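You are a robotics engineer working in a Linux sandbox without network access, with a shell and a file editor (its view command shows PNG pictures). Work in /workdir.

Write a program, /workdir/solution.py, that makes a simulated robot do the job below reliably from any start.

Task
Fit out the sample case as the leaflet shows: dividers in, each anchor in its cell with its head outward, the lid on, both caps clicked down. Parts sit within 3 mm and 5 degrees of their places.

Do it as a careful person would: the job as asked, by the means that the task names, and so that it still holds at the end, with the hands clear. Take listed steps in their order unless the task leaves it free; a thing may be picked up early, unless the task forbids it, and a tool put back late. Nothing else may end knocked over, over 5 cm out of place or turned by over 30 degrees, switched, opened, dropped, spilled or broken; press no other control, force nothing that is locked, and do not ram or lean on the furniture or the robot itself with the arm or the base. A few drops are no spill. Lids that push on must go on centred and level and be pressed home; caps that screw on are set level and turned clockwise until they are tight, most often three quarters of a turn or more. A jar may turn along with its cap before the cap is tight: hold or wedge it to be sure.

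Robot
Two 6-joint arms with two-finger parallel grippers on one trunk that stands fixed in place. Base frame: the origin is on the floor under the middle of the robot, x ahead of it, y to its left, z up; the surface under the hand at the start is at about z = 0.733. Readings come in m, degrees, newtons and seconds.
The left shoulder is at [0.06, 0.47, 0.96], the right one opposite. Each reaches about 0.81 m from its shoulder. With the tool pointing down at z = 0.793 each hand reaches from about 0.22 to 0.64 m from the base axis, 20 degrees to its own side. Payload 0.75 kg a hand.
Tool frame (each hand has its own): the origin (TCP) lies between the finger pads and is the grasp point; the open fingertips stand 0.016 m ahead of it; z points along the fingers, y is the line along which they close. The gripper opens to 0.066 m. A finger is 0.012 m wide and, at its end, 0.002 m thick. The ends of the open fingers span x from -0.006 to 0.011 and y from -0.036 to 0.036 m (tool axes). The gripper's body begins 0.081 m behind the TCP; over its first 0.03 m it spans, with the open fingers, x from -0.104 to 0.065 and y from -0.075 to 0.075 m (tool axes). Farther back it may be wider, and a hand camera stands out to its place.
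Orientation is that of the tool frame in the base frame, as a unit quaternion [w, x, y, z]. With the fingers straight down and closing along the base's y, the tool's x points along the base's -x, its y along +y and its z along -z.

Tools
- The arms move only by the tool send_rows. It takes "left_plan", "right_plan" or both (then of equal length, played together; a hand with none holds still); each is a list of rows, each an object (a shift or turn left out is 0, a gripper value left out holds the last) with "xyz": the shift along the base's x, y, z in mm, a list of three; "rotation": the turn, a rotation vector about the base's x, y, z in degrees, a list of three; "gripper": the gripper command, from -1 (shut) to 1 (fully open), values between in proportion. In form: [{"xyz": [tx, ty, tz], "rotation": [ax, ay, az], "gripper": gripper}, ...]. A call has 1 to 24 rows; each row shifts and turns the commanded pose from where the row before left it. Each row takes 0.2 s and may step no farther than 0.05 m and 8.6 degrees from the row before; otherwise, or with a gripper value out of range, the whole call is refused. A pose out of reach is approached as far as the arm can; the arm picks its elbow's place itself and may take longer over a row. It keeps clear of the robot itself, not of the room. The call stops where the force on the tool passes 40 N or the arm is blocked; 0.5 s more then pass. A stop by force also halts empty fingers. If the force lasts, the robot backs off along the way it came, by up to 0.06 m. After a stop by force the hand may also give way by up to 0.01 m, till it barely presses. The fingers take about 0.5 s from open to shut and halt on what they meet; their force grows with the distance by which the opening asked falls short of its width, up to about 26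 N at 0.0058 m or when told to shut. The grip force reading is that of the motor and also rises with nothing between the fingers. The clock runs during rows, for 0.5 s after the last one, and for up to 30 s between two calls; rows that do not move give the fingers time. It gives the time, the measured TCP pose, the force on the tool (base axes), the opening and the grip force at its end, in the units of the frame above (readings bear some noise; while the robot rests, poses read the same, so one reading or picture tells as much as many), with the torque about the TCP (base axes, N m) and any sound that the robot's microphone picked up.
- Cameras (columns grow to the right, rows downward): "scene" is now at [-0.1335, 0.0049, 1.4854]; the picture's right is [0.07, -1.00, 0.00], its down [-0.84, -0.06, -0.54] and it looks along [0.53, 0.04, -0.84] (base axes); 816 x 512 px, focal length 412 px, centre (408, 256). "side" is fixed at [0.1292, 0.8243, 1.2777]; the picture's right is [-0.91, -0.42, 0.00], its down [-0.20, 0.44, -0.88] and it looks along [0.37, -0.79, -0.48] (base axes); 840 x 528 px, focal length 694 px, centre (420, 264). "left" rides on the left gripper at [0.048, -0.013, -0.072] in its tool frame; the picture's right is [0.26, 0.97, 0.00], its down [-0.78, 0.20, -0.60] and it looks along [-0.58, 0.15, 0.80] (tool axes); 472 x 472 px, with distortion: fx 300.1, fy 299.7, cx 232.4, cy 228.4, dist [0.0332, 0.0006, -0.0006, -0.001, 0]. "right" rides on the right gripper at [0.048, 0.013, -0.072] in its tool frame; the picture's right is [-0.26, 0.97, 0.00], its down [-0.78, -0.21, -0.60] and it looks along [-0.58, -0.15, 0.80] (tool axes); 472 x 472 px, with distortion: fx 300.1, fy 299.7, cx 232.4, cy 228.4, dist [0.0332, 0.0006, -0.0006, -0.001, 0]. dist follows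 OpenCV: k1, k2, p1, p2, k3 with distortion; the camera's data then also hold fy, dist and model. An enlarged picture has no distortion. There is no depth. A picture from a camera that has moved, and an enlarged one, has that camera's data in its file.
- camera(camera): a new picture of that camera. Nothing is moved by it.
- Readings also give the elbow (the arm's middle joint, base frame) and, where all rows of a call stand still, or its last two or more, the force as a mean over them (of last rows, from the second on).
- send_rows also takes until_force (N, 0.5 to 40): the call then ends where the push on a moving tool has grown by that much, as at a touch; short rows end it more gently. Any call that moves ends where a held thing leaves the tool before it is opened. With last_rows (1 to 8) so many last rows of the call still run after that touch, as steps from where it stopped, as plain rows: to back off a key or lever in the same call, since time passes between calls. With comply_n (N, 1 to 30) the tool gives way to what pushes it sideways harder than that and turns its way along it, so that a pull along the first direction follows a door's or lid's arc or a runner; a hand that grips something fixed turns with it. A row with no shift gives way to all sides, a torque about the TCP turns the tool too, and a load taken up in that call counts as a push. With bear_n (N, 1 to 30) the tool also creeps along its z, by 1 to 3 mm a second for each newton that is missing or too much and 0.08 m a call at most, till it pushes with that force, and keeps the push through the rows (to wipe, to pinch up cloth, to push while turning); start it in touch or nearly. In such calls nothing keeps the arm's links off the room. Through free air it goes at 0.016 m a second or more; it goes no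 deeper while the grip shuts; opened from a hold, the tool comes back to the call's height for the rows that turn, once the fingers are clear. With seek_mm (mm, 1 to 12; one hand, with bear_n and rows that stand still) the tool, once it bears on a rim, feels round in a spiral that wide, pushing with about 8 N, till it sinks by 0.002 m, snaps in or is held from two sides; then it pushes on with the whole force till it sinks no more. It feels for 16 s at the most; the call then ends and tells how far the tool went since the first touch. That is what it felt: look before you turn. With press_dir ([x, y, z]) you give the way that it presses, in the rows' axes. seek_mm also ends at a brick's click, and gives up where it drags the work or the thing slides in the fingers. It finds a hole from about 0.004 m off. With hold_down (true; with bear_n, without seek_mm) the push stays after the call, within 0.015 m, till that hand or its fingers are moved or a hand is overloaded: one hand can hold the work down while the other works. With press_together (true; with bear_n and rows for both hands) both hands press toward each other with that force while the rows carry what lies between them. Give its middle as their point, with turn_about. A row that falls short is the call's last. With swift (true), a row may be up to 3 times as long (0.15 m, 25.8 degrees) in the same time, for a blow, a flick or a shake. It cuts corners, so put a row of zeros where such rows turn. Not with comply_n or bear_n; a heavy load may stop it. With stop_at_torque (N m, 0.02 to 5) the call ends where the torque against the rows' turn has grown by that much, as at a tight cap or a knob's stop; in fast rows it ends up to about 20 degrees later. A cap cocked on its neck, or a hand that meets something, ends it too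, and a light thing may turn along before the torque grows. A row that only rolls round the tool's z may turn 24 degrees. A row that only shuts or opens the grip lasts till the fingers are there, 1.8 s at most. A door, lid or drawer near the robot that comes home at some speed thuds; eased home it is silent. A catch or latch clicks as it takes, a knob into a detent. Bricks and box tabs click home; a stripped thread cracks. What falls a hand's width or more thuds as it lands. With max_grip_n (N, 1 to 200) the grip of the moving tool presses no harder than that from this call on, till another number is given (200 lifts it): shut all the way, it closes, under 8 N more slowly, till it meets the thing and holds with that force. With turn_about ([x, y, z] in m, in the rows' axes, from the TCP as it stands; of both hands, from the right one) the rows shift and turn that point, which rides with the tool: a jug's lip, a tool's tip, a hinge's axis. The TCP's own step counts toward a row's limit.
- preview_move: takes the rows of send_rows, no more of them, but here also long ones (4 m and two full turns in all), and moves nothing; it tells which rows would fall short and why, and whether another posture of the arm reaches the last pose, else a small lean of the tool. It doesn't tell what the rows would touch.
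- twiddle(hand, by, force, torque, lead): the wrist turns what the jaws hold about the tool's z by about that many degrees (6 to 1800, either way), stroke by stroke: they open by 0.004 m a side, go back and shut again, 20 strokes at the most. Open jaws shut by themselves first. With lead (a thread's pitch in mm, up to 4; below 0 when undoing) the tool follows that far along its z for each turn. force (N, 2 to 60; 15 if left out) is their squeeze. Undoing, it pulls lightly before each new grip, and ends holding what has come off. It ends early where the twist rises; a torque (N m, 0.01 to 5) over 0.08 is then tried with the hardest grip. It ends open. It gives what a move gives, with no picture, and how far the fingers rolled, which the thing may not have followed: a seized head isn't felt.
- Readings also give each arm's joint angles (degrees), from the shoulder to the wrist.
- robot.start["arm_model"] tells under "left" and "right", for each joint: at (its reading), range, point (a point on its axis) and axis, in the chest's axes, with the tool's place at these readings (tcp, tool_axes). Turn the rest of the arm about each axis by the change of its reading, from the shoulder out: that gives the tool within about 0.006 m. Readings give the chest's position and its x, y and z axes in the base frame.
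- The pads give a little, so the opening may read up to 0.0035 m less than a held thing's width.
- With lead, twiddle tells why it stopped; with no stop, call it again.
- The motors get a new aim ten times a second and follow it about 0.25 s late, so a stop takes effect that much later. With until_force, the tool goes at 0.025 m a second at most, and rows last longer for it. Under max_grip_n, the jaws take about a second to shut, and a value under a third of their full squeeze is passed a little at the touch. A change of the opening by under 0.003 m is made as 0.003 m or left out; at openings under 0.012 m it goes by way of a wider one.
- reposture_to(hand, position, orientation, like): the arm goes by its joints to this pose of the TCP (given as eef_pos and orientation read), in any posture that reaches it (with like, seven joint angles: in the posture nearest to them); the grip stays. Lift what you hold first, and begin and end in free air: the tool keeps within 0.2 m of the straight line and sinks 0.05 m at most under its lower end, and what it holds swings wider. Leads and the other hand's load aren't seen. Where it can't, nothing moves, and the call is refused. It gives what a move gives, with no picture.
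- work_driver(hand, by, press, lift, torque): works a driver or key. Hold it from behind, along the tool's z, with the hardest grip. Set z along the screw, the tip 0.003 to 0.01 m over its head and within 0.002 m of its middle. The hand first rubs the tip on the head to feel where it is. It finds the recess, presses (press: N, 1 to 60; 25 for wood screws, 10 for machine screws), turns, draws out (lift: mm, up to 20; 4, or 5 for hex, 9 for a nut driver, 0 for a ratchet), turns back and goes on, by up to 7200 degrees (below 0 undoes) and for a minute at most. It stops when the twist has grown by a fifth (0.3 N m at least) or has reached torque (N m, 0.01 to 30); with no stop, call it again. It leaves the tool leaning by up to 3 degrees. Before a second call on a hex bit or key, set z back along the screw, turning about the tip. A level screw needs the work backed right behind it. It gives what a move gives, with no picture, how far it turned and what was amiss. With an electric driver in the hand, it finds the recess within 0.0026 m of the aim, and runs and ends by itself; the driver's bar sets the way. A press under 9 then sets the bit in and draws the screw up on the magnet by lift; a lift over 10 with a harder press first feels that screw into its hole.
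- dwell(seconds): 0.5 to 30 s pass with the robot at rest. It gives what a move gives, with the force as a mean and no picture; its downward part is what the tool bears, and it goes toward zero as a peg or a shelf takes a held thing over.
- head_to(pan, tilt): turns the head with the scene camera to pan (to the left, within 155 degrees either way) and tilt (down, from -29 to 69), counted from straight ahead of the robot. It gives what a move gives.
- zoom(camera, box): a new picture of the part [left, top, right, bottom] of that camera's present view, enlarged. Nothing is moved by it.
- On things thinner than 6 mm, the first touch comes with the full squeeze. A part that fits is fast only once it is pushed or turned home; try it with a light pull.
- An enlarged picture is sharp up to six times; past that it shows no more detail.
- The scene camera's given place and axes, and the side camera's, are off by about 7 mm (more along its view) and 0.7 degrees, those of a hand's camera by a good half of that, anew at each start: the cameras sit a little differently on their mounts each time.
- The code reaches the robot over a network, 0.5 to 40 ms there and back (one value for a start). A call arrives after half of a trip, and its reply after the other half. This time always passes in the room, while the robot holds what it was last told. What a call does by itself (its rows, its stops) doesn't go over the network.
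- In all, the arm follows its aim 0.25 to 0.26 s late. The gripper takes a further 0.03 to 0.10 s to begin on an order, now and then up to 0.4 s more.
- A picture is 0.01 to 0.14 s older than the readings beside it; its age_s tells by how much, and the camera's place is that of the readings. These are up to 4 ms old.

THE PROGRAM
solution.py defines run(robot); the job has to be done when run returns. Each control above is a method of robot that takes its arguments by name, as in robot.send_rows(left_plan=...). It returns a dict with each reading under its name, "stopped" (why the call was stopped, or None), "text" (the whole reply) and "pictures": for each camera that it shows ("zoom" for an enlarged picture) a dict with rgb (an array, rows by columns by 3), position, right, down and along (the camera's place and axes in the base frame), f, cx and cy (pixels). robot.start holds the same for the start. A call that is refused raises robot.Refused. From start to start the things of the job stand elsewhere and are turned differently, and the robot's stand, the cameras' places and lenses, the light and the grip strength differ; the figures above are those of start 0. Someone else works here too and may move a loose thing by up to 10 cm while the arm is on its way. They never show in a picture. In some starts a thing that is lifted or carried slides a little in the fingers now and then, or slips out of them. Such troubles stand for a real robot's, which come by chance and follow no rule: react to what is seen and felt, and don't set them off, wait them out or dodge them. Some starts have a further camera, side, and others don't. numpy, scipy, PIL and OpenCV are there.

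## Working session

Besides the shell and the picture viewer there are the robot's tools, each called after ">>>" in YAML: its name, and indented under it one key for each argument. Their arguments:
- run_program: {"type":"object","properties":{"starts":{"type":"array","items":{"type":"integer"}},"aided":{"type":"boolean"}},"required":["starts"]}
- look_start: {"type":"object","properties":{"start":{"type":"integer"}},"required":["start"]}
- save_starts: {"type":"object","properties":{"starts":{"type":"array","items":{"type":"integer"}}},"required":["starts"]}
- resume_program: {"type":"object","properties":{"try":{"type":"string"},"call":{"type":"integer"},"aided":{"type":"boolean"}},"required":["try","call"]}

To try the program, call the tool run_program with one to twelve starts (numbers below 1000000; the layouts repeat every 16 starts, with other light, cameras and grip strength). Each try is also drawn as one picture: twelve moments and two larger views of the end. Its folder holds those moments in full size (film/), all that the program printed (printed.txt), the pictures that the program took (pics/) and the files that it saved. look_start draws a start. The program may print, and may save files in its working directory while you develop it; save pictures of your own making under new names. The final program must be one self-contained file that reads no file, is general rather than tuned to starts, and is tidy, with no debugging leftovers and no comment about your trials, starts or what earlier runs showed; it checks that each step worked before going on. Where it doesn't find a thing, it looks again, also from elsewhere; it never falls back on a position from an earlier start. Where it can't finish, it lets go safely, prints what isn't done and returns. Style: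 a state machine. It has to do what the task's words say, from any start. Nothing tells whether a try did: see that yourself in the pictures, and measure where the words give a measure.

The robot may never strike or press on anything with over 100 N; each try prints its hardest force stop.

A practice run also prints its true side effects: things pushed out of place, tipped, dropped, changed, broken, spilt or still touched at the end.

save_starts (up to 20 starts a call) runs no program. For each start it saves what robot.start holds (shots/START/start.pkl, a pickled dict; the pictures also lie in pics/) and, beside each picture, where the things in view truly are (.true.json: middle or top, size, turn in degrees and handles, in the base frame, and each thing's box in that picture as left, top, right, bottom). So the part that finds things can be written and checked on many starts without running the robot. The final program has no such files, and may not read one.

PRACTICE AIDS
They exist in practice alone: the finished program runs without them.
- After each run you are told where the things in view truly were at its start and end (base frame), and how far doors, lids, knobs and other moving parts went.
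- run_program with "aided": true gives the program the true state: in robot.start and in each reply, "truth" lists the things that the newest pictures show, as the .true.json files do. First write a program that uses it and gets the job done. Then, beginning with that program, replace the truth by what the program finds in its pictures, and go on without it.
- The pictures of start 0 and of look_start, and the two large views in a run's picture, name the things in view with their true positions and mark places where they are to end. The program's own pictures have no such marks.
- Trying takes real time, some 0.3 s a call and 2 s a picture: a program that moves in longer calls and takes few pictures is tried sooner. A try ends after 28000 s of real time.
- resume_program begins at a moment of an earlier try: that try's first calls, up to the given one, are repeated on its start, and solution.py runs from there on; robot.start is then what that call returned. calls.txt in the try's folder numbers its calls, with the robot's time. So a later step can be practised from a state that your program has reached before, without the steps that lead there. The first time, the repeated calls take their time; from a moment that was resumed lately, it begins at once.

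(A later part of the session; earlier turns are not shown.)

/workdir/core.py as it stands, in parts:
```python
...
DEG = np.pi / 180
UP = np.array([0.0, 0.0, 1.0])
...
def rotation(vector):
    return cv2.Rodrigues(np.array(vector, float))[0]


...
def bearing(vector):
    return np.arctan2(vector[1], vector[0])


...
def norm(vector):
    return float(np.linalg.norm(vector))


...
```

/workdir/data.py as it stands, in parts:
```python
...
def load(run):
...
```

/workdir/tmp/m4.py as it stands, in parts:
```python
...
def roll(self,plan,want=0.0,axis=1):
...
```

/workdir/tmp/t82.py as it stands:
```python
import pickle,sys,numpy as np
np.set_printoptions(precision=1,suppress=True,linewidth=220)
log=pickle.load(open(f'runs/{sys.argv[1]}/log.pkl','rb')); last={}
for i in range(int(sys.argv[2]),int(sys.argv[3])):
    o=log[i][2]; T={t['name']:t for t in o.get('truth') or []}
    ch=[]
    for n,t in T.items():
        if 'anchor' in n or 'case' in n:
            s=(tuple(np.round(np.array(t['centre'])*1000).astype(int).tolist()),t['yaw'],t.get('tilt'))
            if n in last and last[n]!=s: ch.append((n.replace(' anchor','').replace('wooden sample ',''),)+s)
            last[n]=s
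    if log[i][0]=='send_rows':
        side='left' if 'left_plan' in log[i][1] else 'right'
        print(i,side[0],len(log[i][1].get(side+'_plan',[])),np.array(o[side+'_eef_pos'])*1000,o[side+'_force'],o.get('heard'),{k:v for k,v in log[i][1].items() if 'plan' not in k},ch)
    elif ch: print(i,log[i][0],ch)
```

```bash
cd /workdir && awk '$1>=667 && $1<=690' runs/066_start306/printed.txt | cut -c1-150 | grep -v "^ *$" | head -30; ./py tmp/t82.py 066_start306 667 690 | cut -c1-200; echo; awk '$1>=1020' runs/066_start307/printed.txt | cut -c1-150 | grep -v "^ *$" | grep -v -E "INSPECT|TRUE" | head -70
```

```text
 667  933 look l gold stud anchor 0.79 0.95 0.92 0.88 1.00 0.72 dh [-0.4 -0.1  0.   0.1 -0.2 -0. ]
 667  933 SEATED gold stud anchor [-0.7  0.   0.  -0.7  0.2  0. ] true [-1.1  0.9  0.9] roll -0
 667  933 ASIDE gold countersunk anchor left [716. 154.  10.] [  6. -45.] [540. 390.  10.] roll -0
 668  938   go [407.  -0.  80.] miss [ 0.2 -0.1  1.1 -0.1 -0.2 -0.1]
 669  943   go [712. 194.  52.] miss [ 1.1 -0.9  0.6 -0.3  0.3  0.3]
 671  943 look l gold countersunk anchor 0.96 0.93 0.00 1.00 0.97 0.00 dh [-0.2  0.1  0.9 -0.1  0.   0. ]
 672  946   go [712. 194.  20.] miss [ 7.1 -3.2 16.6 -0.7 -1.6 -0. ]
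 673  948   go [712. 194.  20.] miss [ 7.1 -3.2 16.2 -0.8 -2.  -0.1]
 674  949   go [712. 194.  20.] miss [-2.2  0.8  0.6  0.3  0.1 -0.5]
 675  951   go [712. 194.  20.] miss [-1.4  1.1  0.6  0.3  0.4  0.1]
 678  953   go [711. 195.  56.] miss [-2.1  0.2 -5.6  0.2  0.5 -0.3]
 680  962   go [290. 520. 300.] miss [-1.1  2.2 -3.4  0.2 -0.9  0. ]
 689  962 INSPECT x [-0.2 -0.8 -0.3  0.6] y [-2.2 -1.9  0.9  0. ] not seated ['gold countersunk anchor', 'silver eye anchor', 'silver hook anchor', 's
 689  962    TRUE x [ 0.4  1.  -0.  -1.1] y [-1.3 -0.5  2.2  0.9]
668 l 4 [396.3  -9.5 815.7] [5.4, -6.1, -5.6] None {} []
669 l 19 [700.8 166.6 790.4] [-12.3, 4.3, 3.8] None {} []
672 l 9 [706.6 162.9 773.4] [-6.7, 2.1, 7.4] None {} [('gold countersunk', (714, 147, 748), 78.0, 87)]
673 l 7 [706.4 162.7 773. ] [5.0, -3.1, 7.3] None {} []
674 l 6 [697.3 167.2 757.4] [2.4, -0.3, 2.7] None {} [('gold countersunk', (741, 139, 748), 168.0, 87)]
675 l 4 [698.3 167.6 757.5] [-12.1, 7.5, 5.2] None {} [('gold countersunk', (755, 133, 748), -26.0, 87)]
678 l 8 [696.6 168.8 786.9] [16.0, -10.0, -6.9] None {} []
679 l 24 [430.3 403.6 961.7] [8.4, -3.1, -0.9] None {} []
680 l 16 [ 284.   528.8 1034.2] [1.9, -0.5, -4.3] None {} []

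1022 1448 look r silver dome anchor 0.98 0.93 0.91 0.99 1.00 0.94 dh [-0.1 -0.2  0.3 -0.2  0.1  0.1]
1022 1448 ROLLED silver dome anchor right 3.5 [-0.1  2. ] [ 0.5  2.  -0.2] -> [0.1 0.3] [ 0.5 -0.  -0.2]
1024 1462   go [ 290. -520.  300.] miss [-1.4  1.4  1.6 -0.1 -0.8 -0. ]
1025 1463   go [288. 520. 299.] miss [-0.1  0.4 -0.5 -0.1  0.3 -0.2]
1026 1468   go [351.  84. 290.] miss [ 0.7  1.8  1.5  0.1 -0.1  0.6]
1029 1468 SEAT lid right [24. -0.] roll -0
1030 1479   go [290. 520. 300.] miss [ 0.4 -1.4  1.8  0.3  0.1 -0.4]
1031 1481   go [ 288. -520.  302.] miss [-0.4  0.3  1.4 -0.4 -0.3 -0.1]
1034 1492   go [ 627. -422.   55.] miss [-0.2  0.2  0.5 -0.5 -0.   0.2]
1036 1492 look r lid 0.87 0.94 0.00 0.87 0.93 0.00 dh [ 0.5  0.9 -0.6  0.1 -0.1  0. ]
1037 1495   go [ 627. -421.   23.] miss [ 0.9  0.7 -0.1 -0.1 -0.1 -0. ]
1038 1496   go [ 627. -421.   23.] miss [ 0.7  0.7 -0.3 -0.1 -0.1 -0. ]
1040 1496 look r lid 0.79 0.98 0.00 0.79 0.98 0.00 dh [-0.3 -0.   0.7  0.  -0.1  0.1]
1041 1498   gap 0 -> 11.6 29.0
1042 1500   go [ 627. -421.   49.] miss [-4.1 -0.7 -8.2 -0.1  0.9 -0.1]
1043 1502   go [ 623. -422.  129.] miss [-3.1  0.2 -8.2 -0.1  1.5  0.1]
1046 1517    STOPPED stopped in row 14 (right hand): the held thing left the tool; the commanded pose is now the measured one
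Setback: the right arm stopped: stopped in row 14 (right hand): the held thing left the tool; the commanded pose is now the measured one.
1047 1522   go [ 290. -520.  300.] miss [ 0.5  3.1 15.2 -0.6 -1.7 -0.6]
1056 1522 SURVEY missing [] case [349.  29.] -91 True -91.0
1056 1522 SEAT long divider 3 left [-0.  0.] roll -0
1057 1548   go [290. 519. 302.] miss [-0.3 -0.4  0.2  0.   0.1 -0.1]
1059 1558   go [368.  59.  73.] miss [-1.9 -2.5  0.8  0.   0.2  0.2]
1062 1558 look l long divider 3 0.71 0.72 0.53 0.77 0.70 0.59 dh [ 1.1 -0.3  0.8  0.1  0.5  0. ]
1063 1564   go [368.  54.  41.] miss [ 2.8 -2.5 18.3 -0.8 -0.3  0.1]
1064 1566   go [368.  54.  41.] miss [ 3.8 -3.9 18.6 -0.9 -0.5  0.2]
1065 1568   go [368.  54.  41.] miss [ 4.2 -4.4 18.4 -0.9 -0.8 -0. ]
1066 1570   go [368.  54.  41.] miss [ 4.3 -4.7 18.3 -1.1 -1.  -0. ]
Setback: the left hand is held back.
1067 1572   go [372.  49.  94.] miss [-2.6  3.5 -4.   1.   0.7  0.1]
1069 1582   go [290. 520. 300.] miss [-4.5  0.1 -6.  -0.5 -0.3 -0.5]
1078 1582 SURVEY missing [] case [349.  29.] -91 True -91.0
1078 1582 SEAT long divider 4 left [-0.  1.] roll -1
1079 1604   go [285. 520. 293.] miss [-1.   0.3  4.4 -0.  -0.9 -0.2]
1081 1615   go [405.  58.  73.] miss [ 0.4  0.9 -0.3  0.1  0.   0.4]
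1084 1615 look l long divider 4 0.65 0.74 0.54 0.76 0.68 0.51 dh [ 0.2 -0.  -0.  -0.1 -0.  -0.1]
1085 1620   go [404.  53.  65.] miss [ 1.5 -0.6  1.6 -0.4 -0.4  0.2]
1088 1620 look l long divider 4 0.68 0.74 0.54 0.85 0.66 0.50 dh [ 0. -0.  0.  0. -0. -0.]
1089 1624   go [404.  53.  41.] miss [ 3.  -1.9 18.5 -0.9 -0.8  0.3]
1090 1626   go [404.  53.  41.] miss [ 5.2 -4.2 18.5 -1.  -0.9  0. ]
1091 1628   go [404.  53.  41.] miss [ 4.7 -4.2 18.5 -1.3 -1.1  0.1]
1092 1630   go [404.  53.  41.] miss [ 4.5 -4.4 18.4 -1.4 -1.   0.1]
Setback: the left hand is held back.
1093 1632   go [409.  49.  94.] miss [-3.7  5.2 -5.7  1.   0.8  0.1]
1095 1643   go [290. 520. 300.] miss [-5.3  3.1 -3.5 -0.7 -1.4 -0.2]
1104 1643 SURVEY missing [] case [349.  28.] -91 True -91.0
1104 1643 SEAT long divider 4 left [ 0. -0.] roll -0
1105 1659   go [284. 524. 296.] miss [-0.1 -0.9  0.3  0.1 -0.3 -0.2]
1107 1665   go [404.  47.  73.] miss [ 1.1  2.8 -1.8  0.2  0.4  0.6]
1110 1665 look l long divider 4 0.58 0.76 0.55 0.89 0.67 0.54 dh [-0.1  0.3 -0.1  0.  -0.2 -0. ]
1111 1669   go [404.  41.  65.] miss [ 0.5  1.2 -0.4 -0.1 -0.3 -0.3]
1114 1669 look l long divider 4 0.57 0.77 0.55 0.85 0.69 0.56 dh [-0.2  0.1  0.1  0.  -0.   0.1]
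1115 1674   go [404.  41.  41.] miss [ 3.7 -2.9 18.6 -1.  -0.6 -0.2]
1116 1676   go [404.  41.  41.] miss [ 3.6 -3.2 18.5 -1.1 -0.7 -0. ]
1117 1678   go [404.  41.  41.] miss [ 3.7 -3.5 18.4 -1.1 -0.7 -0. ]
1118 1680   go [404.  41.  41.] miss [ 3.8 -3.5 18.4 -1.1 -0.7  0.1]
Setback: the left hand is held back.
1119 1682   go [408.  37.  94.] miss [-3.1  4.3 -6.7  1.   1.  -0. ]
1120 1687   go [290. 520. 300.] miss [-4.3  3.4 -3.2  0.4  0.7 -0.4]
1129 1687 SURVEY missing [] case [349.  28.] -92 True -91.0
1130 1701   go [285. 524. 296.] miss [ 0.6  0.6  0.6  0.3 -0.1  0.2]
1131 1706   go [351.  83. 290.] miss [ 1.2  0.3 -3.1  0.3  0.7  0.6]
Setback: no hand reaches the lid.
1135 1724   go [290. 520. 300.] miss [-1.5 -1.3 -3.5 -0.3  0.7 -0.5]
1144 1724 SURVEY missing [] case [349.  28.] -92 True -91.0
1145 1739   go [287. 519. 296.] miss [-0.5  0.   1.5 -0.  -0.5 -0.2]
1146 1744   go [351.  83. 290.] miss [ 1.7  0.7 -1.1  0.2  0.   0.6]
Setback: no hand reaches the lid.
1150 1761   go [290. 520. 300.] miss [-0.5  0.2 -2.4 -0.3  0.6 -0.4]
1159 1761 SURVEY missing [] case [349.  28.] -92 True -91.0
```

View /workdir/runs/066_start307/film.png

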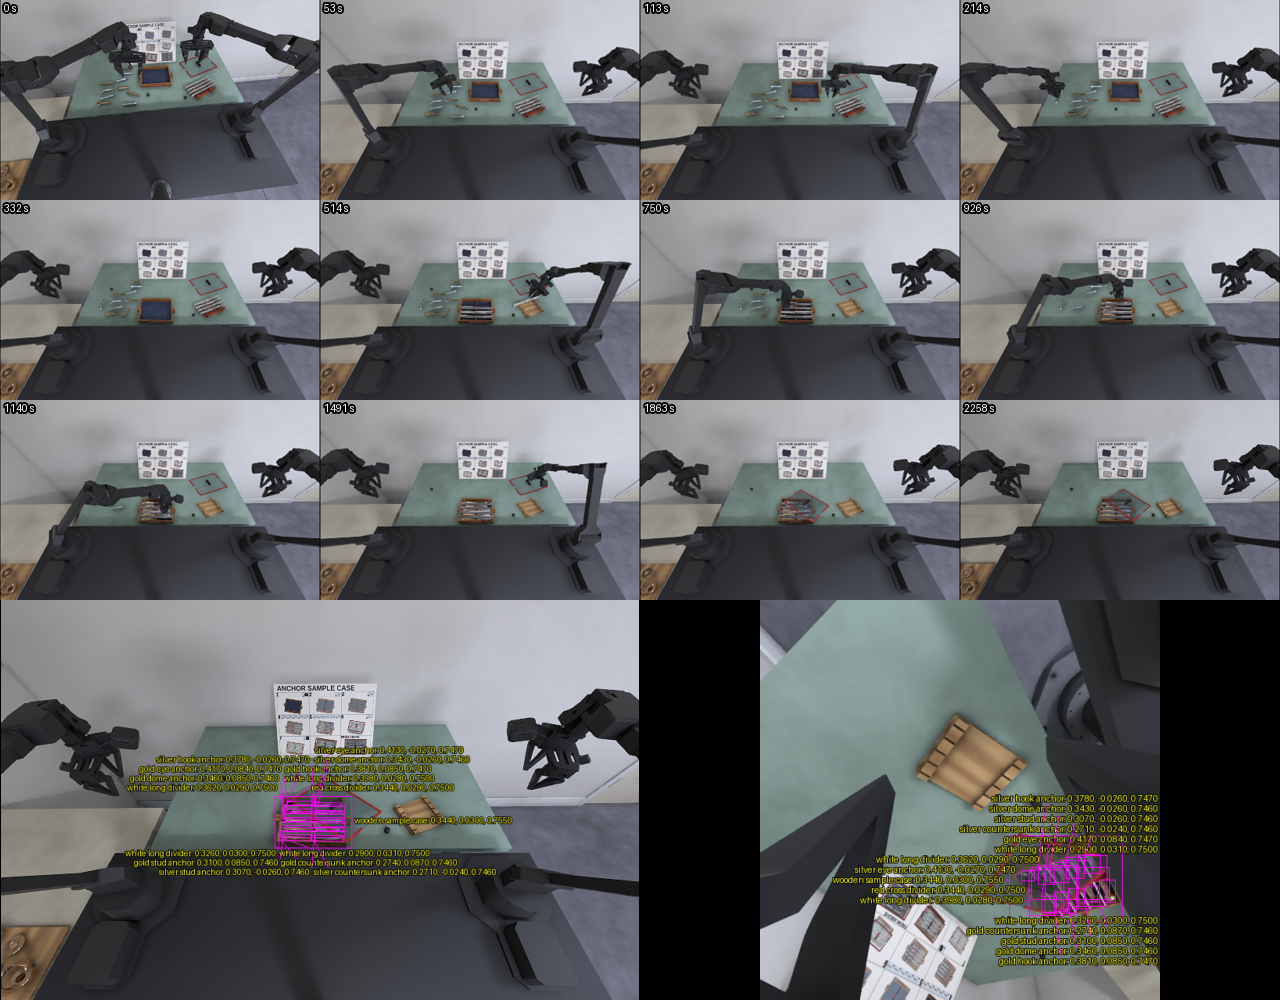

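View /workdir/runs/066_start306/film.png

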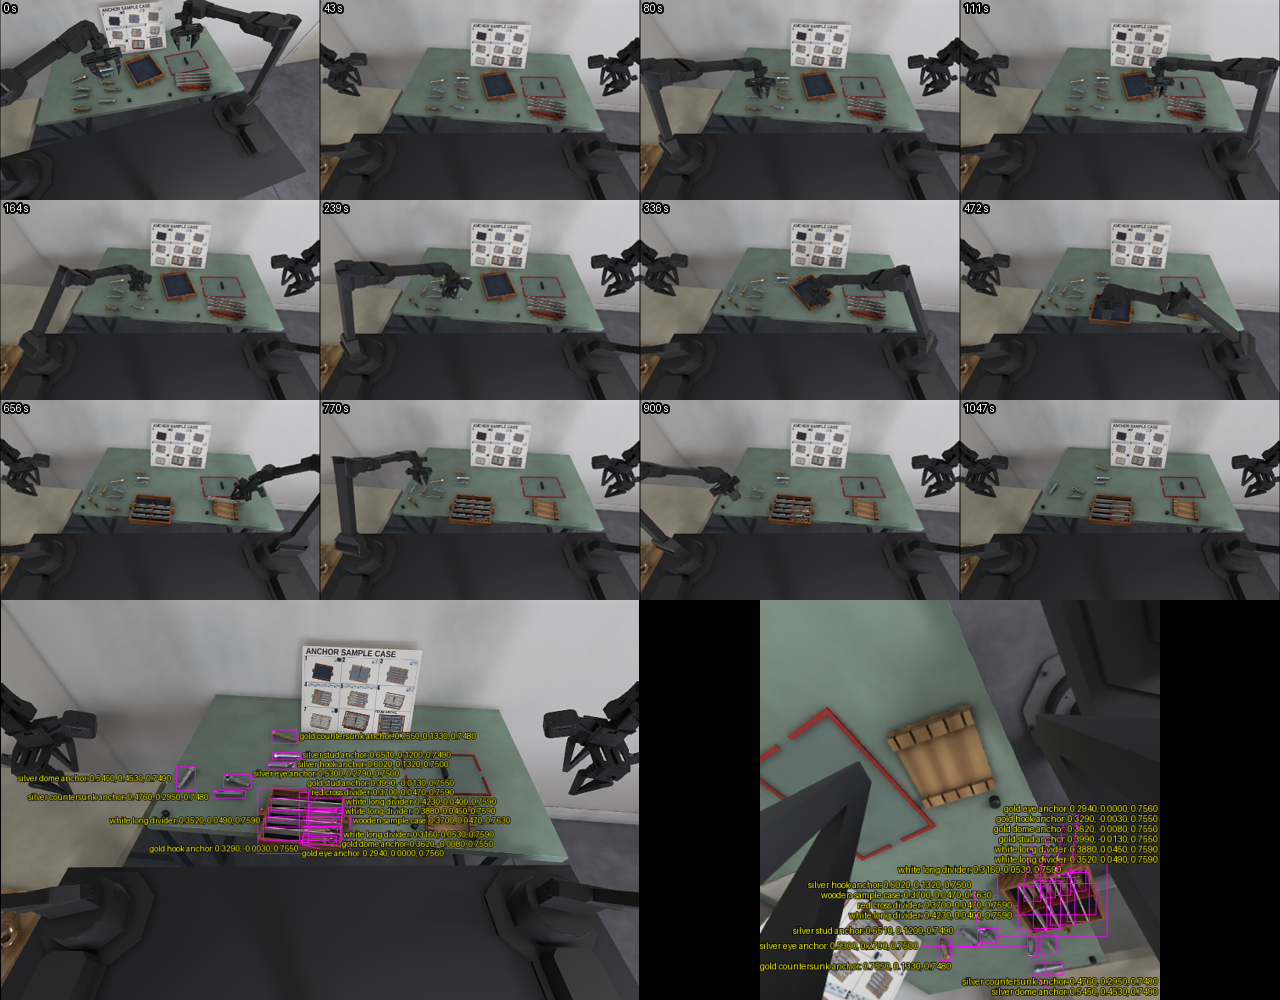

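```bash
cd /workdir && for f in $(grep -l -E "left the tool|slipped out" runs/*/printed.txt); do echo $f; grep -E "left the tool|slipped out| SEAT | ASIDE |RESULT" $f | grep -B1 -A2 -E "STOPPED.*left the tool|slipped out" | cut -c1-140; done; ls runs/*/printed.txt | xargs grep -l "RESULT" | wc -l; sed -n '1,/def look/p' src/80_bench.py
```

```text
runs/046_start140/printed.txt
 172 1710    STOPPED stopped in row 6 (left hand): the held thing left the tool; the commanded pose is now the measured one
 172 1710 X setback the left arm stopped: stopped in row 6 (left hand): the held thing left the tool; the commanded pose is now the measured
 357 1979    STOPPED stopped in row 12 (right hand): the held thing left the tool; the commanded pose is now the measured one
 357 1979 X setback the right arm stopped: stopped in row 12 (right hand): the held thing left the tool; the commanded pose is now the measu
runs/047_start157/printed.txt
 402  551 SEAT long divider 3 right [ 0. -0.] roll -0
 427  583    STOPPED stopped in row 5 (right hand): the held thing left the tool; the commanded pose is now the measured one
Setback: the right arm stopped: stopped in row 5 (right hand): the held thing left the tool; the commanded pose is now the measured one.
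 642 1003 RESULT undone ['long divider 3', 'long divider 4', 'gold eye anchor', 'gold hook anchor', 'gold dome anchor', 'gold stud anchor', 
runs/066_start307/printed.txt
1029 1468 SEAT lid right [24. -0.] roll -0
1046 1517    STOPPED stopped in row 14 (right hand): the held thing left the tool; the commanded pose is now the measured one
Setback: the right arm stopped: stopped in row 14 (right hand): the held thing left the tool; the commanded pose is now the measured one.
1056 1522 SEAT long divider 3 left [-0.  0.] roll -0
136
# ---------------------------------------------------------------------------------------------- bench

TILES = [box((x, x + 390), (y, y + 440), (0, 40)) for x in (150, 500) for y in (-640, -220, 200)]
HAND_PLAY = spread(2, 2, 2, 0.6, 0.6, 0.6)
GRIP_PLAY = spread(3, 0.4, 3, 1, 4, 0.5)
SEEN = 0.5  # the share of its outline by which a thing counts as seen


class Bench:
    """Knows where the things on the table are, and keeps that up to date by looking."""

    def __init__(self, link, arms):
        self.link, self.arms = link, arms
        self.leaflet, self.case = Leaflet("leaflet", leaflet_shape()), Case("case", case_shape())
        self.rack, self.lid = Rack("rack", rack_shape()), Lid("lid", lid_shape())
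        self.dividers = [Divider(self.rack, slot) for slot in range(5)]
        self.anchors = [Anchor(metal, head) for metal in CELL_X for head in CELL_Y]
        self.caps = [Cap(f"{which} cap", cap_shape()) for which in ("first", "second")]
        self.kit = [*self.dividers, *self.anchors, self.lid, *self.caps]
        self.parts = [self.leaflet, self.case, self.rack, *self.kit]
        self.table, self.levelled, self.label_seen = None, False, False
        self.link.act("head_to", pan=0, tilt=52)
        picture = self.link.picture("scene")
        self.camera = Camera("scene", picture, raised(given_pose(picture), -USUAL_TABLE_HEIGHT))
        self.platform = Body("platform", platform_shape(), inverse(given_pose(picture)), self.camera)
        View(self.camera, picture)

    def found(self):
        return [part for part in self.parts if part.known()]

    def scenery(self):
        return [part for part in self.found() if all(part is not arm.held for arm in self.arms)]

    def group(self, part):
        """A part and what lies in it."""
        return [other for other in self.parts if other is part or other.found and other.parent is part]

    def free_seats(self, part):
        others = [other for other in self.kit if type(other) is type(part) and other is not part]
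        return [seat for seat in part.seats if not any(other.sits_in(seat) for other in others)]

    def bodies(self):
        floor = [Body("floor", Beyond(self.table))] * self.levelled
        return self.found() + floor + [self.platform] + [body for arm in self.arms for body in arm.bodies]

    def close_up(self, points):
        return View(self.camera, self.link.picture("scene", self.camera.box_around(points)))

    def case_views(self, arms):
        """Close-ups of the case by the head's camera and by those of parked arms."""
        views = [self.close_up(self.case.corners(35))]
        self.follow(self.case, views[0])
        for arm in arms:
            arm.update()
            view = arm.view(apply(self.case.world(), box((-135, 135), (-100, 100), (0, 70))))
            if self.locate_hand(arm, view, 600) or self.locate_hand(arm, view, 600, lost=True):
                views.append(view)
        return views

    # Finding things

    def survey(self):
        """Looks over the whole table with the head's camera."""
        overview = Overview([self.close_up(tile) for tile in TILES], self.table)
        self.confirm([part for part in self.scenery() if part.parent is None], overview.views)
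        if not self.case.found:
            self.find(self.case, overview)
        if self.case.found and all(arm.calibrated for arm in self.arms):
            self.inspect()
        self.find_missing(overview)

    def confirm(self, parts, views):
        """Forgets the things that should be in sight and are not."""
        fits = [Fit(views, self.group(part), self.bodies(), {part: part.play * 4}, 4) for part in parts]
        for part, fit in zip(parts, fits):
            if len(fit.misfits()) > 20 and fit.share() < SEEN:
                fit.undo()
                part.found = False

    def inspect(self, closely=False):
        """Looks into the case from three sides: at its label, at what should be there, and for what has gone missing.

        Only when a hand looks in closely are things forgotten that don't show.
        """
        views = self.case_views(self.arms)
        hands = {view.camera.parent: HAND_PLAY for view in views[1:]}
        Fit(views, self.scenery(), self.bodies(), {self.case: self.case.play, **hands}, 3)
        if not any(anchor.seated() for anchor in self.anchors):
            self.read_label(views)
        for part in self.kit:
            if part.in_case():
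                fit = self.refit_in_case(part, views)
                part.found = not closely or len(fit.misfits()) < 20 or fit.share() > SEEN
        for part in self.kit:
            if not part.found:
                self.find_in_case(part, views)

    def read_label(self, views):
        """Turns the case's frame, if need be, so that the label is on its -y wall."""
        votes = 0
        for side, view in itertools.product((-1, 1), views):
            spots = apply(self.case.world(), box(range(-50, 51, 4), [side * CASE_Y], (12, 15, 22, 25)))
            local = apply(inverse(view.camera.world()), spots)
            pixels = view.pixels(local)
            seen = view.contains(pixels, 2) & (np.abs(view.cast(pixels, self.bodies())[0] - local[:, 2]) < 1)
            facing = side * unit((inverse(self.case.world()) @ view.camera.world())[:3, 3] - [0, side * CASE_Y, 0])[1]
            if seen.sum() > 30 and facing > 0.2:
                red = view.tints(view.sample(pixels[None, seen]))[0, :, :2].sum(axis=1) > 0.5
                votes += side * facing * np.clip(red.mean() / 0.25 - 1, -1, 2)
        self.label_seen = self.label_seen or abs(votes) > 0.1
        if votes > 0.1:
            for part in self.parts:
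                if part.parent is self.case:
                    part.pose = HALF_TURN @ part.pose
            self.case.pose = self.case.pose @ HALF_TURN

    def find_in_case(self, part, views):
        results = [(0.6, part.pose, part.parent, False)]
        for seat in self.free_seats(part):
            part.pose, part.parent, part.found = seat, self.case, True
            fit = self.refit_in_case(part, views)
            results.append((fit.share() * (fit.matches() > 25), part.pose, self.case, True))
        _, part.pose, part.parent, part.found = max(results, key=first)

    def refit_in_case(self, part, views):
        """Fits a part in the case. It is taken to rest at its seat's height unless it shows to be stuck higher."""
        last = part.pose
        if not part.seated():
            part.pose = min(part.seats, key=lambda seat: norm(part.miss(seat)))
        fit = self.refit(part, part, views, part.play * 6, [], part.strays)
        resting, part.pose = part.pose, last
        perched = self.refit(part, part, views, spread(3, 3, 4, 3, 3, 2), [], part.perches if fit.share() < 0.6 else [])
        if not part.seated() and perched.share() > max(SEEN, fit.share() + 0.1):
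            return perched
        part.pose = resting
        return fit

    def find_missing(self, overview):
        for part in (self.case, self.rack, self.lid, self.leaflet):
            if not part.found:
                self.find(part, overview)
        if not self.levelled:
            self.level(overview)
        racked = [divider for divider in self.dividers if divider.parent is self.rack and self.rack.found]
        for divider in racked:
            divider.found = True
        self.confirm(racked, overview.views)
        for metal in CELL_X:
            self.find_anchors([a for a in self.anchors if a.metal == metal and not a.found], overview)
        for part in self.caps + self.dividers:
            if not part.found:
                self.find(part, overview)

    def level(self, overview):
        """Corrects the head camera's height and tilt so that the big things lie flat on the table."""
        free = {part: spread(20, 20, rz=2) if part.parent is None else spread(2, 0.3) for part in self.found()}
        for reach in (6, 3):
            Fit(overview.views, [part for part in self.found() if part is not self.leaflet], self.bodies(),
                {**free, self.camera: spread(3, 3, 15, 1, 1, 1)}, reach)
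        overview.layers.clear()
        self.table = overview.table = overview.find_table()
        self.levelled = True

    def try_poses(self, part, poses, views):
        """Fits a missing part from some poses. Gives the best share of its outline seen, and that pose.

        Only a little of the outline is excused for being hidden, or any straight edge could pass for the part.
        """
        targets, free = self.group(part), {part: spread(8, 8, rz=6)}
        if not self.levelled:
            free[self.camera] = spread(0, 0, 15)
        reaches, results = (25, 12, 4) if part.shape.high[1] > 50 else (12, 4), []
        for pose in poses:
            part.place(pose)
            fits = [Fit(views, targets, self.bodies() + targets, free, reach) for reach in reaches]
            pose, sight, eye = part.pose, part.middle() - self.camera.pose[:3, 3], self.camera.pose[2, 3]
            whole = sum(Outline(view, body, targets, 1).count for view in views for body in targets)
            share = min(fits[-1].share(), fits[-1].matches() / (0.7 * whole + 1))
            fits[0].undo()
            parallax = sight[:2] / sight[2] * (eye - self.camera.pose[2, 3])
            results.append((share, shift(*parallax) @ pose))
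        return max(results, key=first)

    def find(self, part, overview):
        """Seeks a part by its own colours, and then as anything that covers as much of the table."""
        plan = [apply(inverse(part.world()), member.corners()) * [1, 1, 0] for member in self.group(part)]
        spots = (spot for pattern in (part.pattern, [(ANY_COLOUR, plan)])
                 for spot, _ in overview.search(pattern, part.height, self.bodies(), 3, part.turns))
        best = part.proof, part.pose, part.parent, False
        for spot in spots:
            share, pose = self.try_poses(part, [spot @ lie for lie in part.lies], overview.views)
            if part is self.rack:
                share, pose = self.try_poses(part, [pose @ shift(y=k * RACK_PITCH) for k in (-1, 0, 1)], overview.views)
            best = max(best, (share, pose, None, True), key=first)
            if share > 0.7:
                break
        _, part.pose, part.parent, part.found = best
        self.label_seen &= part is not self.case or any(anchor.seated() for anchor in self.anchors)

    def find_anchors(self, anchors, overview):
        """Finds anchors of one metal, and tells them apart by their heads."""
        if not anchors:
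            return
        spots = overview.search(anchors[0].pattern, Anchor.height, self.bodies(), len(anchors) + 3, Anchor.turns)
        scores, poses = np.zeros((len(spots), len(anchors))), {}
        for row, (spot, _) in enumerate(spots):
            view = overview.views[0]
            if view.camera is self.camera:
                view = self.close_up(apply(spot, patch(60, 20)))
            for column, anchor in enumerate(anchors):
                likenesses = [self.likeness(anchor, spot @ lie, view) for lie in anchor.lies]
                scores[row, column], poses[row, column] = max(likenesses, key=first)
        for row, column in zip(*linear_sum_assignment(-scores)):
            anchor = anchors[column]
            anchor.pose, anchor.found = poses[row, column], scores[row, column] > anchor.proof - 0.1

    def likeness(self, anchor, pose, view):
        """Fits a missing anchor from a pose. Gives how well its outline and its head suit the view, and its pose."""
        share, anchor.pose = self.try_poses(anchor, [pose], [view])
        mismatch = view.mismatch(anchor, apply(anchor.stance(), Anchor.HEAD), self.bodies())
        return (share > anchor.proof) * (share - mismatch), anchor.pose

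    # Looking from a hand

    def locate_hand(self, arm, view, depth=200, lost=False):
        """Fits a hand's pose to what its camera sees at about that depth. Tells whether it fitted."""
        doubt, predicted = arm.calibration.doubt(arm.drive.joints()) + lost * np.diag(3 * HAND_PLAY) ** 2, arm.hand.pose
        deviations = np.repeat([np.sqrt(np.trace(doubt[k:k + 3, k:k + 3]) / 3) for k in (0, 3)], 3)
        reach = min(25.0, 2.5 * (deviations[0] + depth * deviations[3]))
        guesses = np.random.default_rng(0).multivariate_normal(np.zeros(6), 2 * doubt, 24 if deviations[0] > 4 else 0)
        results = []
        for guess in [np.zeros(6), *guesses]:
            arm.hand.pose = moved(predicted, guess)
            for distance in (reach, 8) if reach > 8 else (reach,):
                fit = Fit([view], self.scenery(), self.bodies(), {arm.hand: deviations}, distance)
            results.append((fit.share(), arm.hand.pose))
            if fit.share() > 0.7:
                break
        share, pose = max(results, key=first)
        arm.hand.pose = pose if share > 0.4 else predicted
        return share > 0.4

    def refit(self, part, frame, views, play, guesses, far_guesses=()):
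        """Fits a part by moving a frame, from where that is and from guesses around it. Gives the best fit."""
        start, results = frame.pose, []
        for guess, enough in [(g, 0.93) for g in (spread(), *guesses)] + [(g, 0.7) for g in far_guesses]:
            if results and max(results, key=first)[0] > enough:
                break
            frame.pose = start
            frame.nudge(guess)
            for reach in (5, 3):
                fit = Fit(views, [part], self.bodies(), {frame: play}, reach)
            results.append((fit.share() - 0.01 * bool(results), frame.pose, fit))
        _, frame.pose, fit = max(results, key=first)
        return fit

    def refit_in_hand(self, arm, views):
        """Fits a held part. It is taken not to have slipped or rolled unless that clearly shows."""
        part = arm.held
        best = self.refit(part, arm.grip, views, GRIP_PLAY, SLIDES)
        doubts = [(arm.grip, PINCH, GRIP_PLAY, part.slips)] * (best.share() < 0.7)
        doubts += [(part, part.pose, part.twist * 3, [part.twist * k for k in (-5, 5, -10, 10)])] * any(part.twist)
        for frame, start, play, guesses in doubts:
            last, frame.pose = frame.pose, start
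            fit = self.refit(part, frame, views, play, guesses)
            if fit.share() > best.share() + 0.08:
                best = fit
            else:
                frame.pose = last
        return best

    def follow(self, part, view):
        """Refits a thing that may have shifted a little on the table, in a view of the head's camera."""
        before, results = part.pose, []
        for reach in (3, 12, 25):
            part.pose = before
            Fit([view], [part], self.bodies(), {part: spread(reach, reach, rz=reach / 3)}, reach)
            fit = Fit([view], [part], self.bodies(), {part: spread(1, 1, rz=0.3)}, 3)
            if len(fit.misfits()) < 20 or fit.share() > 0.72:
                return
            results.append((fit.share(), part.pose))
        share, part.pose = max(results, key=first)
        if share < SEEN:
            part.pose = before
            raise Setback(f"the {part.name} is not where it was")

    def look(self, arm, part=None):
```

```bash
cd /workdir && cat > tmp/t93.py <<'EOF'
import pickle,sys,numpy as np
from core import *
np.set_printoptions(precision=1,suppress=True,linewidth=220)
log=pickle.load(open(f'runs/{sys.argv[1]}/log.pkl','rb')); side=sys.argv[4]; up=None
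for i in range(int(sys.argv[2]),int(sys.argv[3])):
    n,a,o=log[i][:3]
    if n!='send_rows': continue
    R=Rotation.from_quat(np.roll(o[side+'_orientation'],-1)).as_matrix(); p=np.array(o[side+'_eef_pos'])*1000
    if up is None: up=R.T@UP
    else:
        Rc,pc=R0,p0; out=[]
        for r in a.get(side+'_plan',[]):
            Rc=rotation(np.array(r.get('rotation',[0,0,0]))*DEG)@Rc; pc=pc+r.get('xyz',[0,0,0])
            out.append('%.0f/%.0f/%.1f'%(np.arccos(min(1,(Rc@up)[2]))/DEG,norm(r.get('xyz',[0])),norm(r.get('rotation',[0]))))
        print('    ',' '.join(out))
    print(i,p,'tip',round(np.arccos(min(1,(R@up)[2]))/DEG,1),'yaw',round(bearing(R[:,1])/DEG),o[side+'_finger_gap'],o[side+'_finger_force'],o[side+'_joint angles'],o.get('heard'),o['time'])
    R0,p0=R,p
EOF
./py tmp/t93.py 066_start307 1041 1047 right; ./py tmp/t93.py 047_start157 418 428 right; ls runs/066_start307/o10[34]*; sed -n '/def __init__/,$p' src/40_overview.py
```

```text
1041 [ 622.9 -411.9  753.1] tip 0.0 yaw -69 0.0116 29.0 [3.8, 46.1, 0.0, 82.6, 11.9, 30.0, 153.1] None 1498.1
     0/3/0.3 0/6/0.0 0/8/0.0 0/6/0.0 0/2/0.0 0/0/0.0 0/0/0.0
1042 [ 618.9 -413.1  769.9] tip 0.9 yaw -69 0.0116 29.7 [3.8, 43.7, 0.0, 83.1, 10.3, 32.7, 155.0] None 1500.0
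     1/3/0.5 1/25/0.5 1/28/0.2 1/23/0.3 1/9/0.1 1/0/0.0 1/0/0.0
1043 [ 616.1 -414.6  850.5] tip 2.5 yaw -69 0.0116 28.6 [3.9, 35.5, 0.0, 80.5, 7.3, 44.7, 158.8] None 1502.2
     3/8/1.5 4/3/2.1 5/9/3.6 6/7/4.6 8/9/5.7 9/10/6.6 9/11/7.3 10/12/7.8 10/12/8.0 10/12/7.9 9/11/7.6 8/10/7.0 7/9/6.1 6/7/5.0 6/5/3.7 5/3/2.3 5/1/0.8 5/1/0.8 5/3/2.3 6/5/3.7 6/7/5.0 6/9/6.0 7/10/6.9 7/11/7.5
1044 [ 520.6 -264.7  861.2] tip 3.5 yaw 48 0.0116 29.1 [17.5, 44.9, 0.0, 61.1, 16.6, 86.7, 57.0] None 1507.6
     4/12/7.8 4/12/7.8 5/12/7.6 5/11/7.1 5/10/6.4 5/9/5.5 5/7/4.4 5/5/3.3 5/3/2.0 6/1/0.7 5/1/0.8 5/10/2.4 5/6/3.7 5/8/5.0 5/10/6.1 5/13/7.0 5/17/7.7 6/13/7.8 6/13/7.8 6/12/7.5 6/12/6.9 7/10/6.1 7/8/5.0 7/6/3.7
1045 [412.9 -87.5 865.6] tip 5.0 yaw 178 0.0116 29.1 [53.4, 59.1, 0.0, 34.4, -17.0, 107.1, -36.1] None 1513.0
     5/4/2.3 5/1/0.8 5/10/1.0 5/3/2.1 4/5/3.5 4/7/4.7 4/9/5.8 3/11/6.7 3/12/7.4 3/12/7.9 4/13/8.1 4/12/8.0 4/12/7.6 5/11/7.0 5/9/6.1 6/8/5.0 6/6/3.7 7/4/2.3 7/1/0.8 7/0/0.0 7/0/0.0
1046 [359.9   1.6 868.3] tip 2.9 yaw -117 0.0 22.9 [66.3, 48.2, 0.0, 54.6, -25.6, 79.5, -81.7] None 1516.8
419 [ 457.7 -325.3  776.6] tip 0.0 yaw 5 0.016 0.1 [21.4, 30.6, 0.0, 104.3, -4.2, 43.2, 109.0] None 573.8
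     0/4/0.4 1/1/0.2 1/0/0.0 1/0/0.0
420 [ 458.  -327.   775.5] tip 0.2 yaw 6 0.016 0.1 [21.1, 30.8, 0.0, 104.3, -4.1, 43.1, 108.5] None 575.1
     1/6/0.8 0/4/0.6 0/0/0.0 0/0/0.0
421 [ 455.9 -327.5  774.5] tip 0.5 yaw 6 0.016 0.1 [21.1, 30.8, 0.0, 104.6, -4.0, 43.3, 108.5] None 576.5
     0/6/0.8 0/1/0.1 0/0/0.0 0/0/0.0
422 [ 457.1 -327.7  775.5] tip 0.6 yaw 5 0.016 0.1 [21.1, 30.8, 0.0, 104.3, -4.3, 43.6, 109.0] None 577.8
     1/0/0.0 1/0/0.0
425 [ 458.  -327.1  775.8] tip 0.2 yaw 5 0.002 30.4 [21.1, 30.7, 0.0, 104.3, -4.1, 43.3, 109.0] None 579.6
     0/7/0.5 1/8/0.4 1/8/0.2 1/6/0.1 1/2/0.0 1/0/0.0 1/0/0.0
426 [ 458.8 -326.9  801.6] tip 0.0 yaw 5 0.002 29.8 [21.1, 27.5, 0.0, 103.7, -3.9, 47.0, 108.8] None 581.5
     0/10/0.3 0/23/0.2 0/29/0.3 0/23/0.2 0/9/0.1 0/0/0.0 0/0/0.0
427 [ 459.3 -327.7  887.4] tip 0.3 yaw 5 0.0 23.2 [21.2, 18.4, 0.0, 99.2, -3.8, 60.4, 108.5] None 583.4
runs/066_start307/o1036.jpg
runs/066_start307/o1040.jpg
    def __init__(self, table):
        self.table = table

    def hit(self, origin, rays):
        depth = origin[2] / np.maximum(-rays[:, 2], 1e-3)
        on_table = self.table[cells_of(origin + rays * depth[:, None])]
        return np.where(on_table, np.inf, 2 * depth), np.full(len(rays), UNKNOWN)


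class Overview:
    """The table as seen from above, put together from views of one camera."""

    def __init__(self, views, table=None):
        self.views, self.layers = views, {}
        self.table = self.find_table() if table is None else table

    def colours(self, height):
        """The colour seen at each cell of a level plane."""
        if height not in self.layers:
            places = np.dstack([np.dstack(np.indices(GRID_SHAPE)) * GRID_STEP + GRID_ORIGIN,
                                np.full(GRID_SHAPE, height)])
            tint = np.full(GRID_SHAPE + (3,), 9, np.float32)
            for view in self.views:
                pixels = view.project(places)
                seen = view.contains(pixels, 1)
                tint[seen] = view.tints(view.sample(pixels)[seen])
            distance = np.array([unlikeness(tint, PALETTE[colour]) + 2 * np.log(PALETTE[colour, 3:6].prod() / 3e-4)
                                 for colour in range(PAPER)])
            self.layers[height] = np.where(distance.min(axis=0) < 30, distance.argmin(axis=0), UNKNOWN)
        return self.layers[height]

    def find_table(self):
        """The cells that lie on the table."""
        green = cv2.erode(np.uint8(self.colours(0) == TABLE), np.ones((5, 5), np.uint8))
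        _, labels, stats, _ = cv2.connectedComponentsWithStats(green)
        cells = np.argwhere((labels > 0) & (stats[labels, cv2.CC_STAT_AREA] > 2000))
        grid = np.zeros(GRID_SHAPE, np.float32)
        if len(cells):
            paint(grid, cells * GRID_STEP + GRID_ORIGIN, 1)
        return grid > 0

    def covered(self, bodies, height):
        """The cells of a level plane at which the bodies are seen."""
        grid, eye = np.zeros(GRID_SHAPE, np.float32), self.views[0].camera.world()[:3, 3]
        for body in bodies:
            pose = body.world()
            for piece in body.shape.pieces:
                rays = apply(pose, piece) - eye
                if rays[:, 2].max() < 0:
                    paint(grid, eye + rays * (height - eye[2]) / np.minimum(rays[:, 2:], -20), 1)
        return grown(grid, 3) > 0

    def search(self, pattern, height, known, count=1, turns=60):
        """The likeliest poses of a pattern, best first, each with a score of up to 1.

        The pattern lists colours and patches: these colours are on these patches and not around them.
        """
        free = ~self.covered(known, height)
        evidence = [(np.isin(self.colours(height), colours) & free).astype(np.float32) for colours, _ in pattern]
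        radius = max(np.linalg.norm(np.vstack(patches), axis=1).max() for _, patches in pattern)
        half = int(radius / GRID_STEP) + 8
        best, best_yaw = np.zeros(GRID_SHAPE, np.float32), np.zeros(GRID_SHAPE)
        for yaw in np.arange(turns * len(pattern)) * np.pi / turns:
            score = 0
            for seen, (_, patches) in zip(evidence, pattern):
                inside = np.zeros((2 * half + 1,) * 2, np.float32)
                for corners in patches:
                    paint(inside, apply(turn(z=yaw), corners), 1, np.full(2, -half * GRID_STEP))
                around = grown(inside, 16) - grown(inside, 7)
                score = score + cv2.filter2D(seen, -1, inside / inside.sum() - around / around.sum()) / len(pattern)
            best_yaw[score > best] = yaw
            best = np.maximum(best, score)
        found, best = [], best * self.table
        while len(found) < count and best.max() > 0.15:
            cell = np.unravel_index(best.argmax(), GRID_SHAPE)
            pose = shift(*(np.array(cell) * GRID_STEP + GRID_ORIGIN)) @ turn(z=best_yaw[cell])
            found.append((pose, float(best[cell])))
            size = np.abs(np.vstack([corners for _, patches in pattern for corners in patches])).max(axis=0)
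            paint(best, apply(pose, patch(size[0] + 14, size[1] + 12)), 0)
        return found
```

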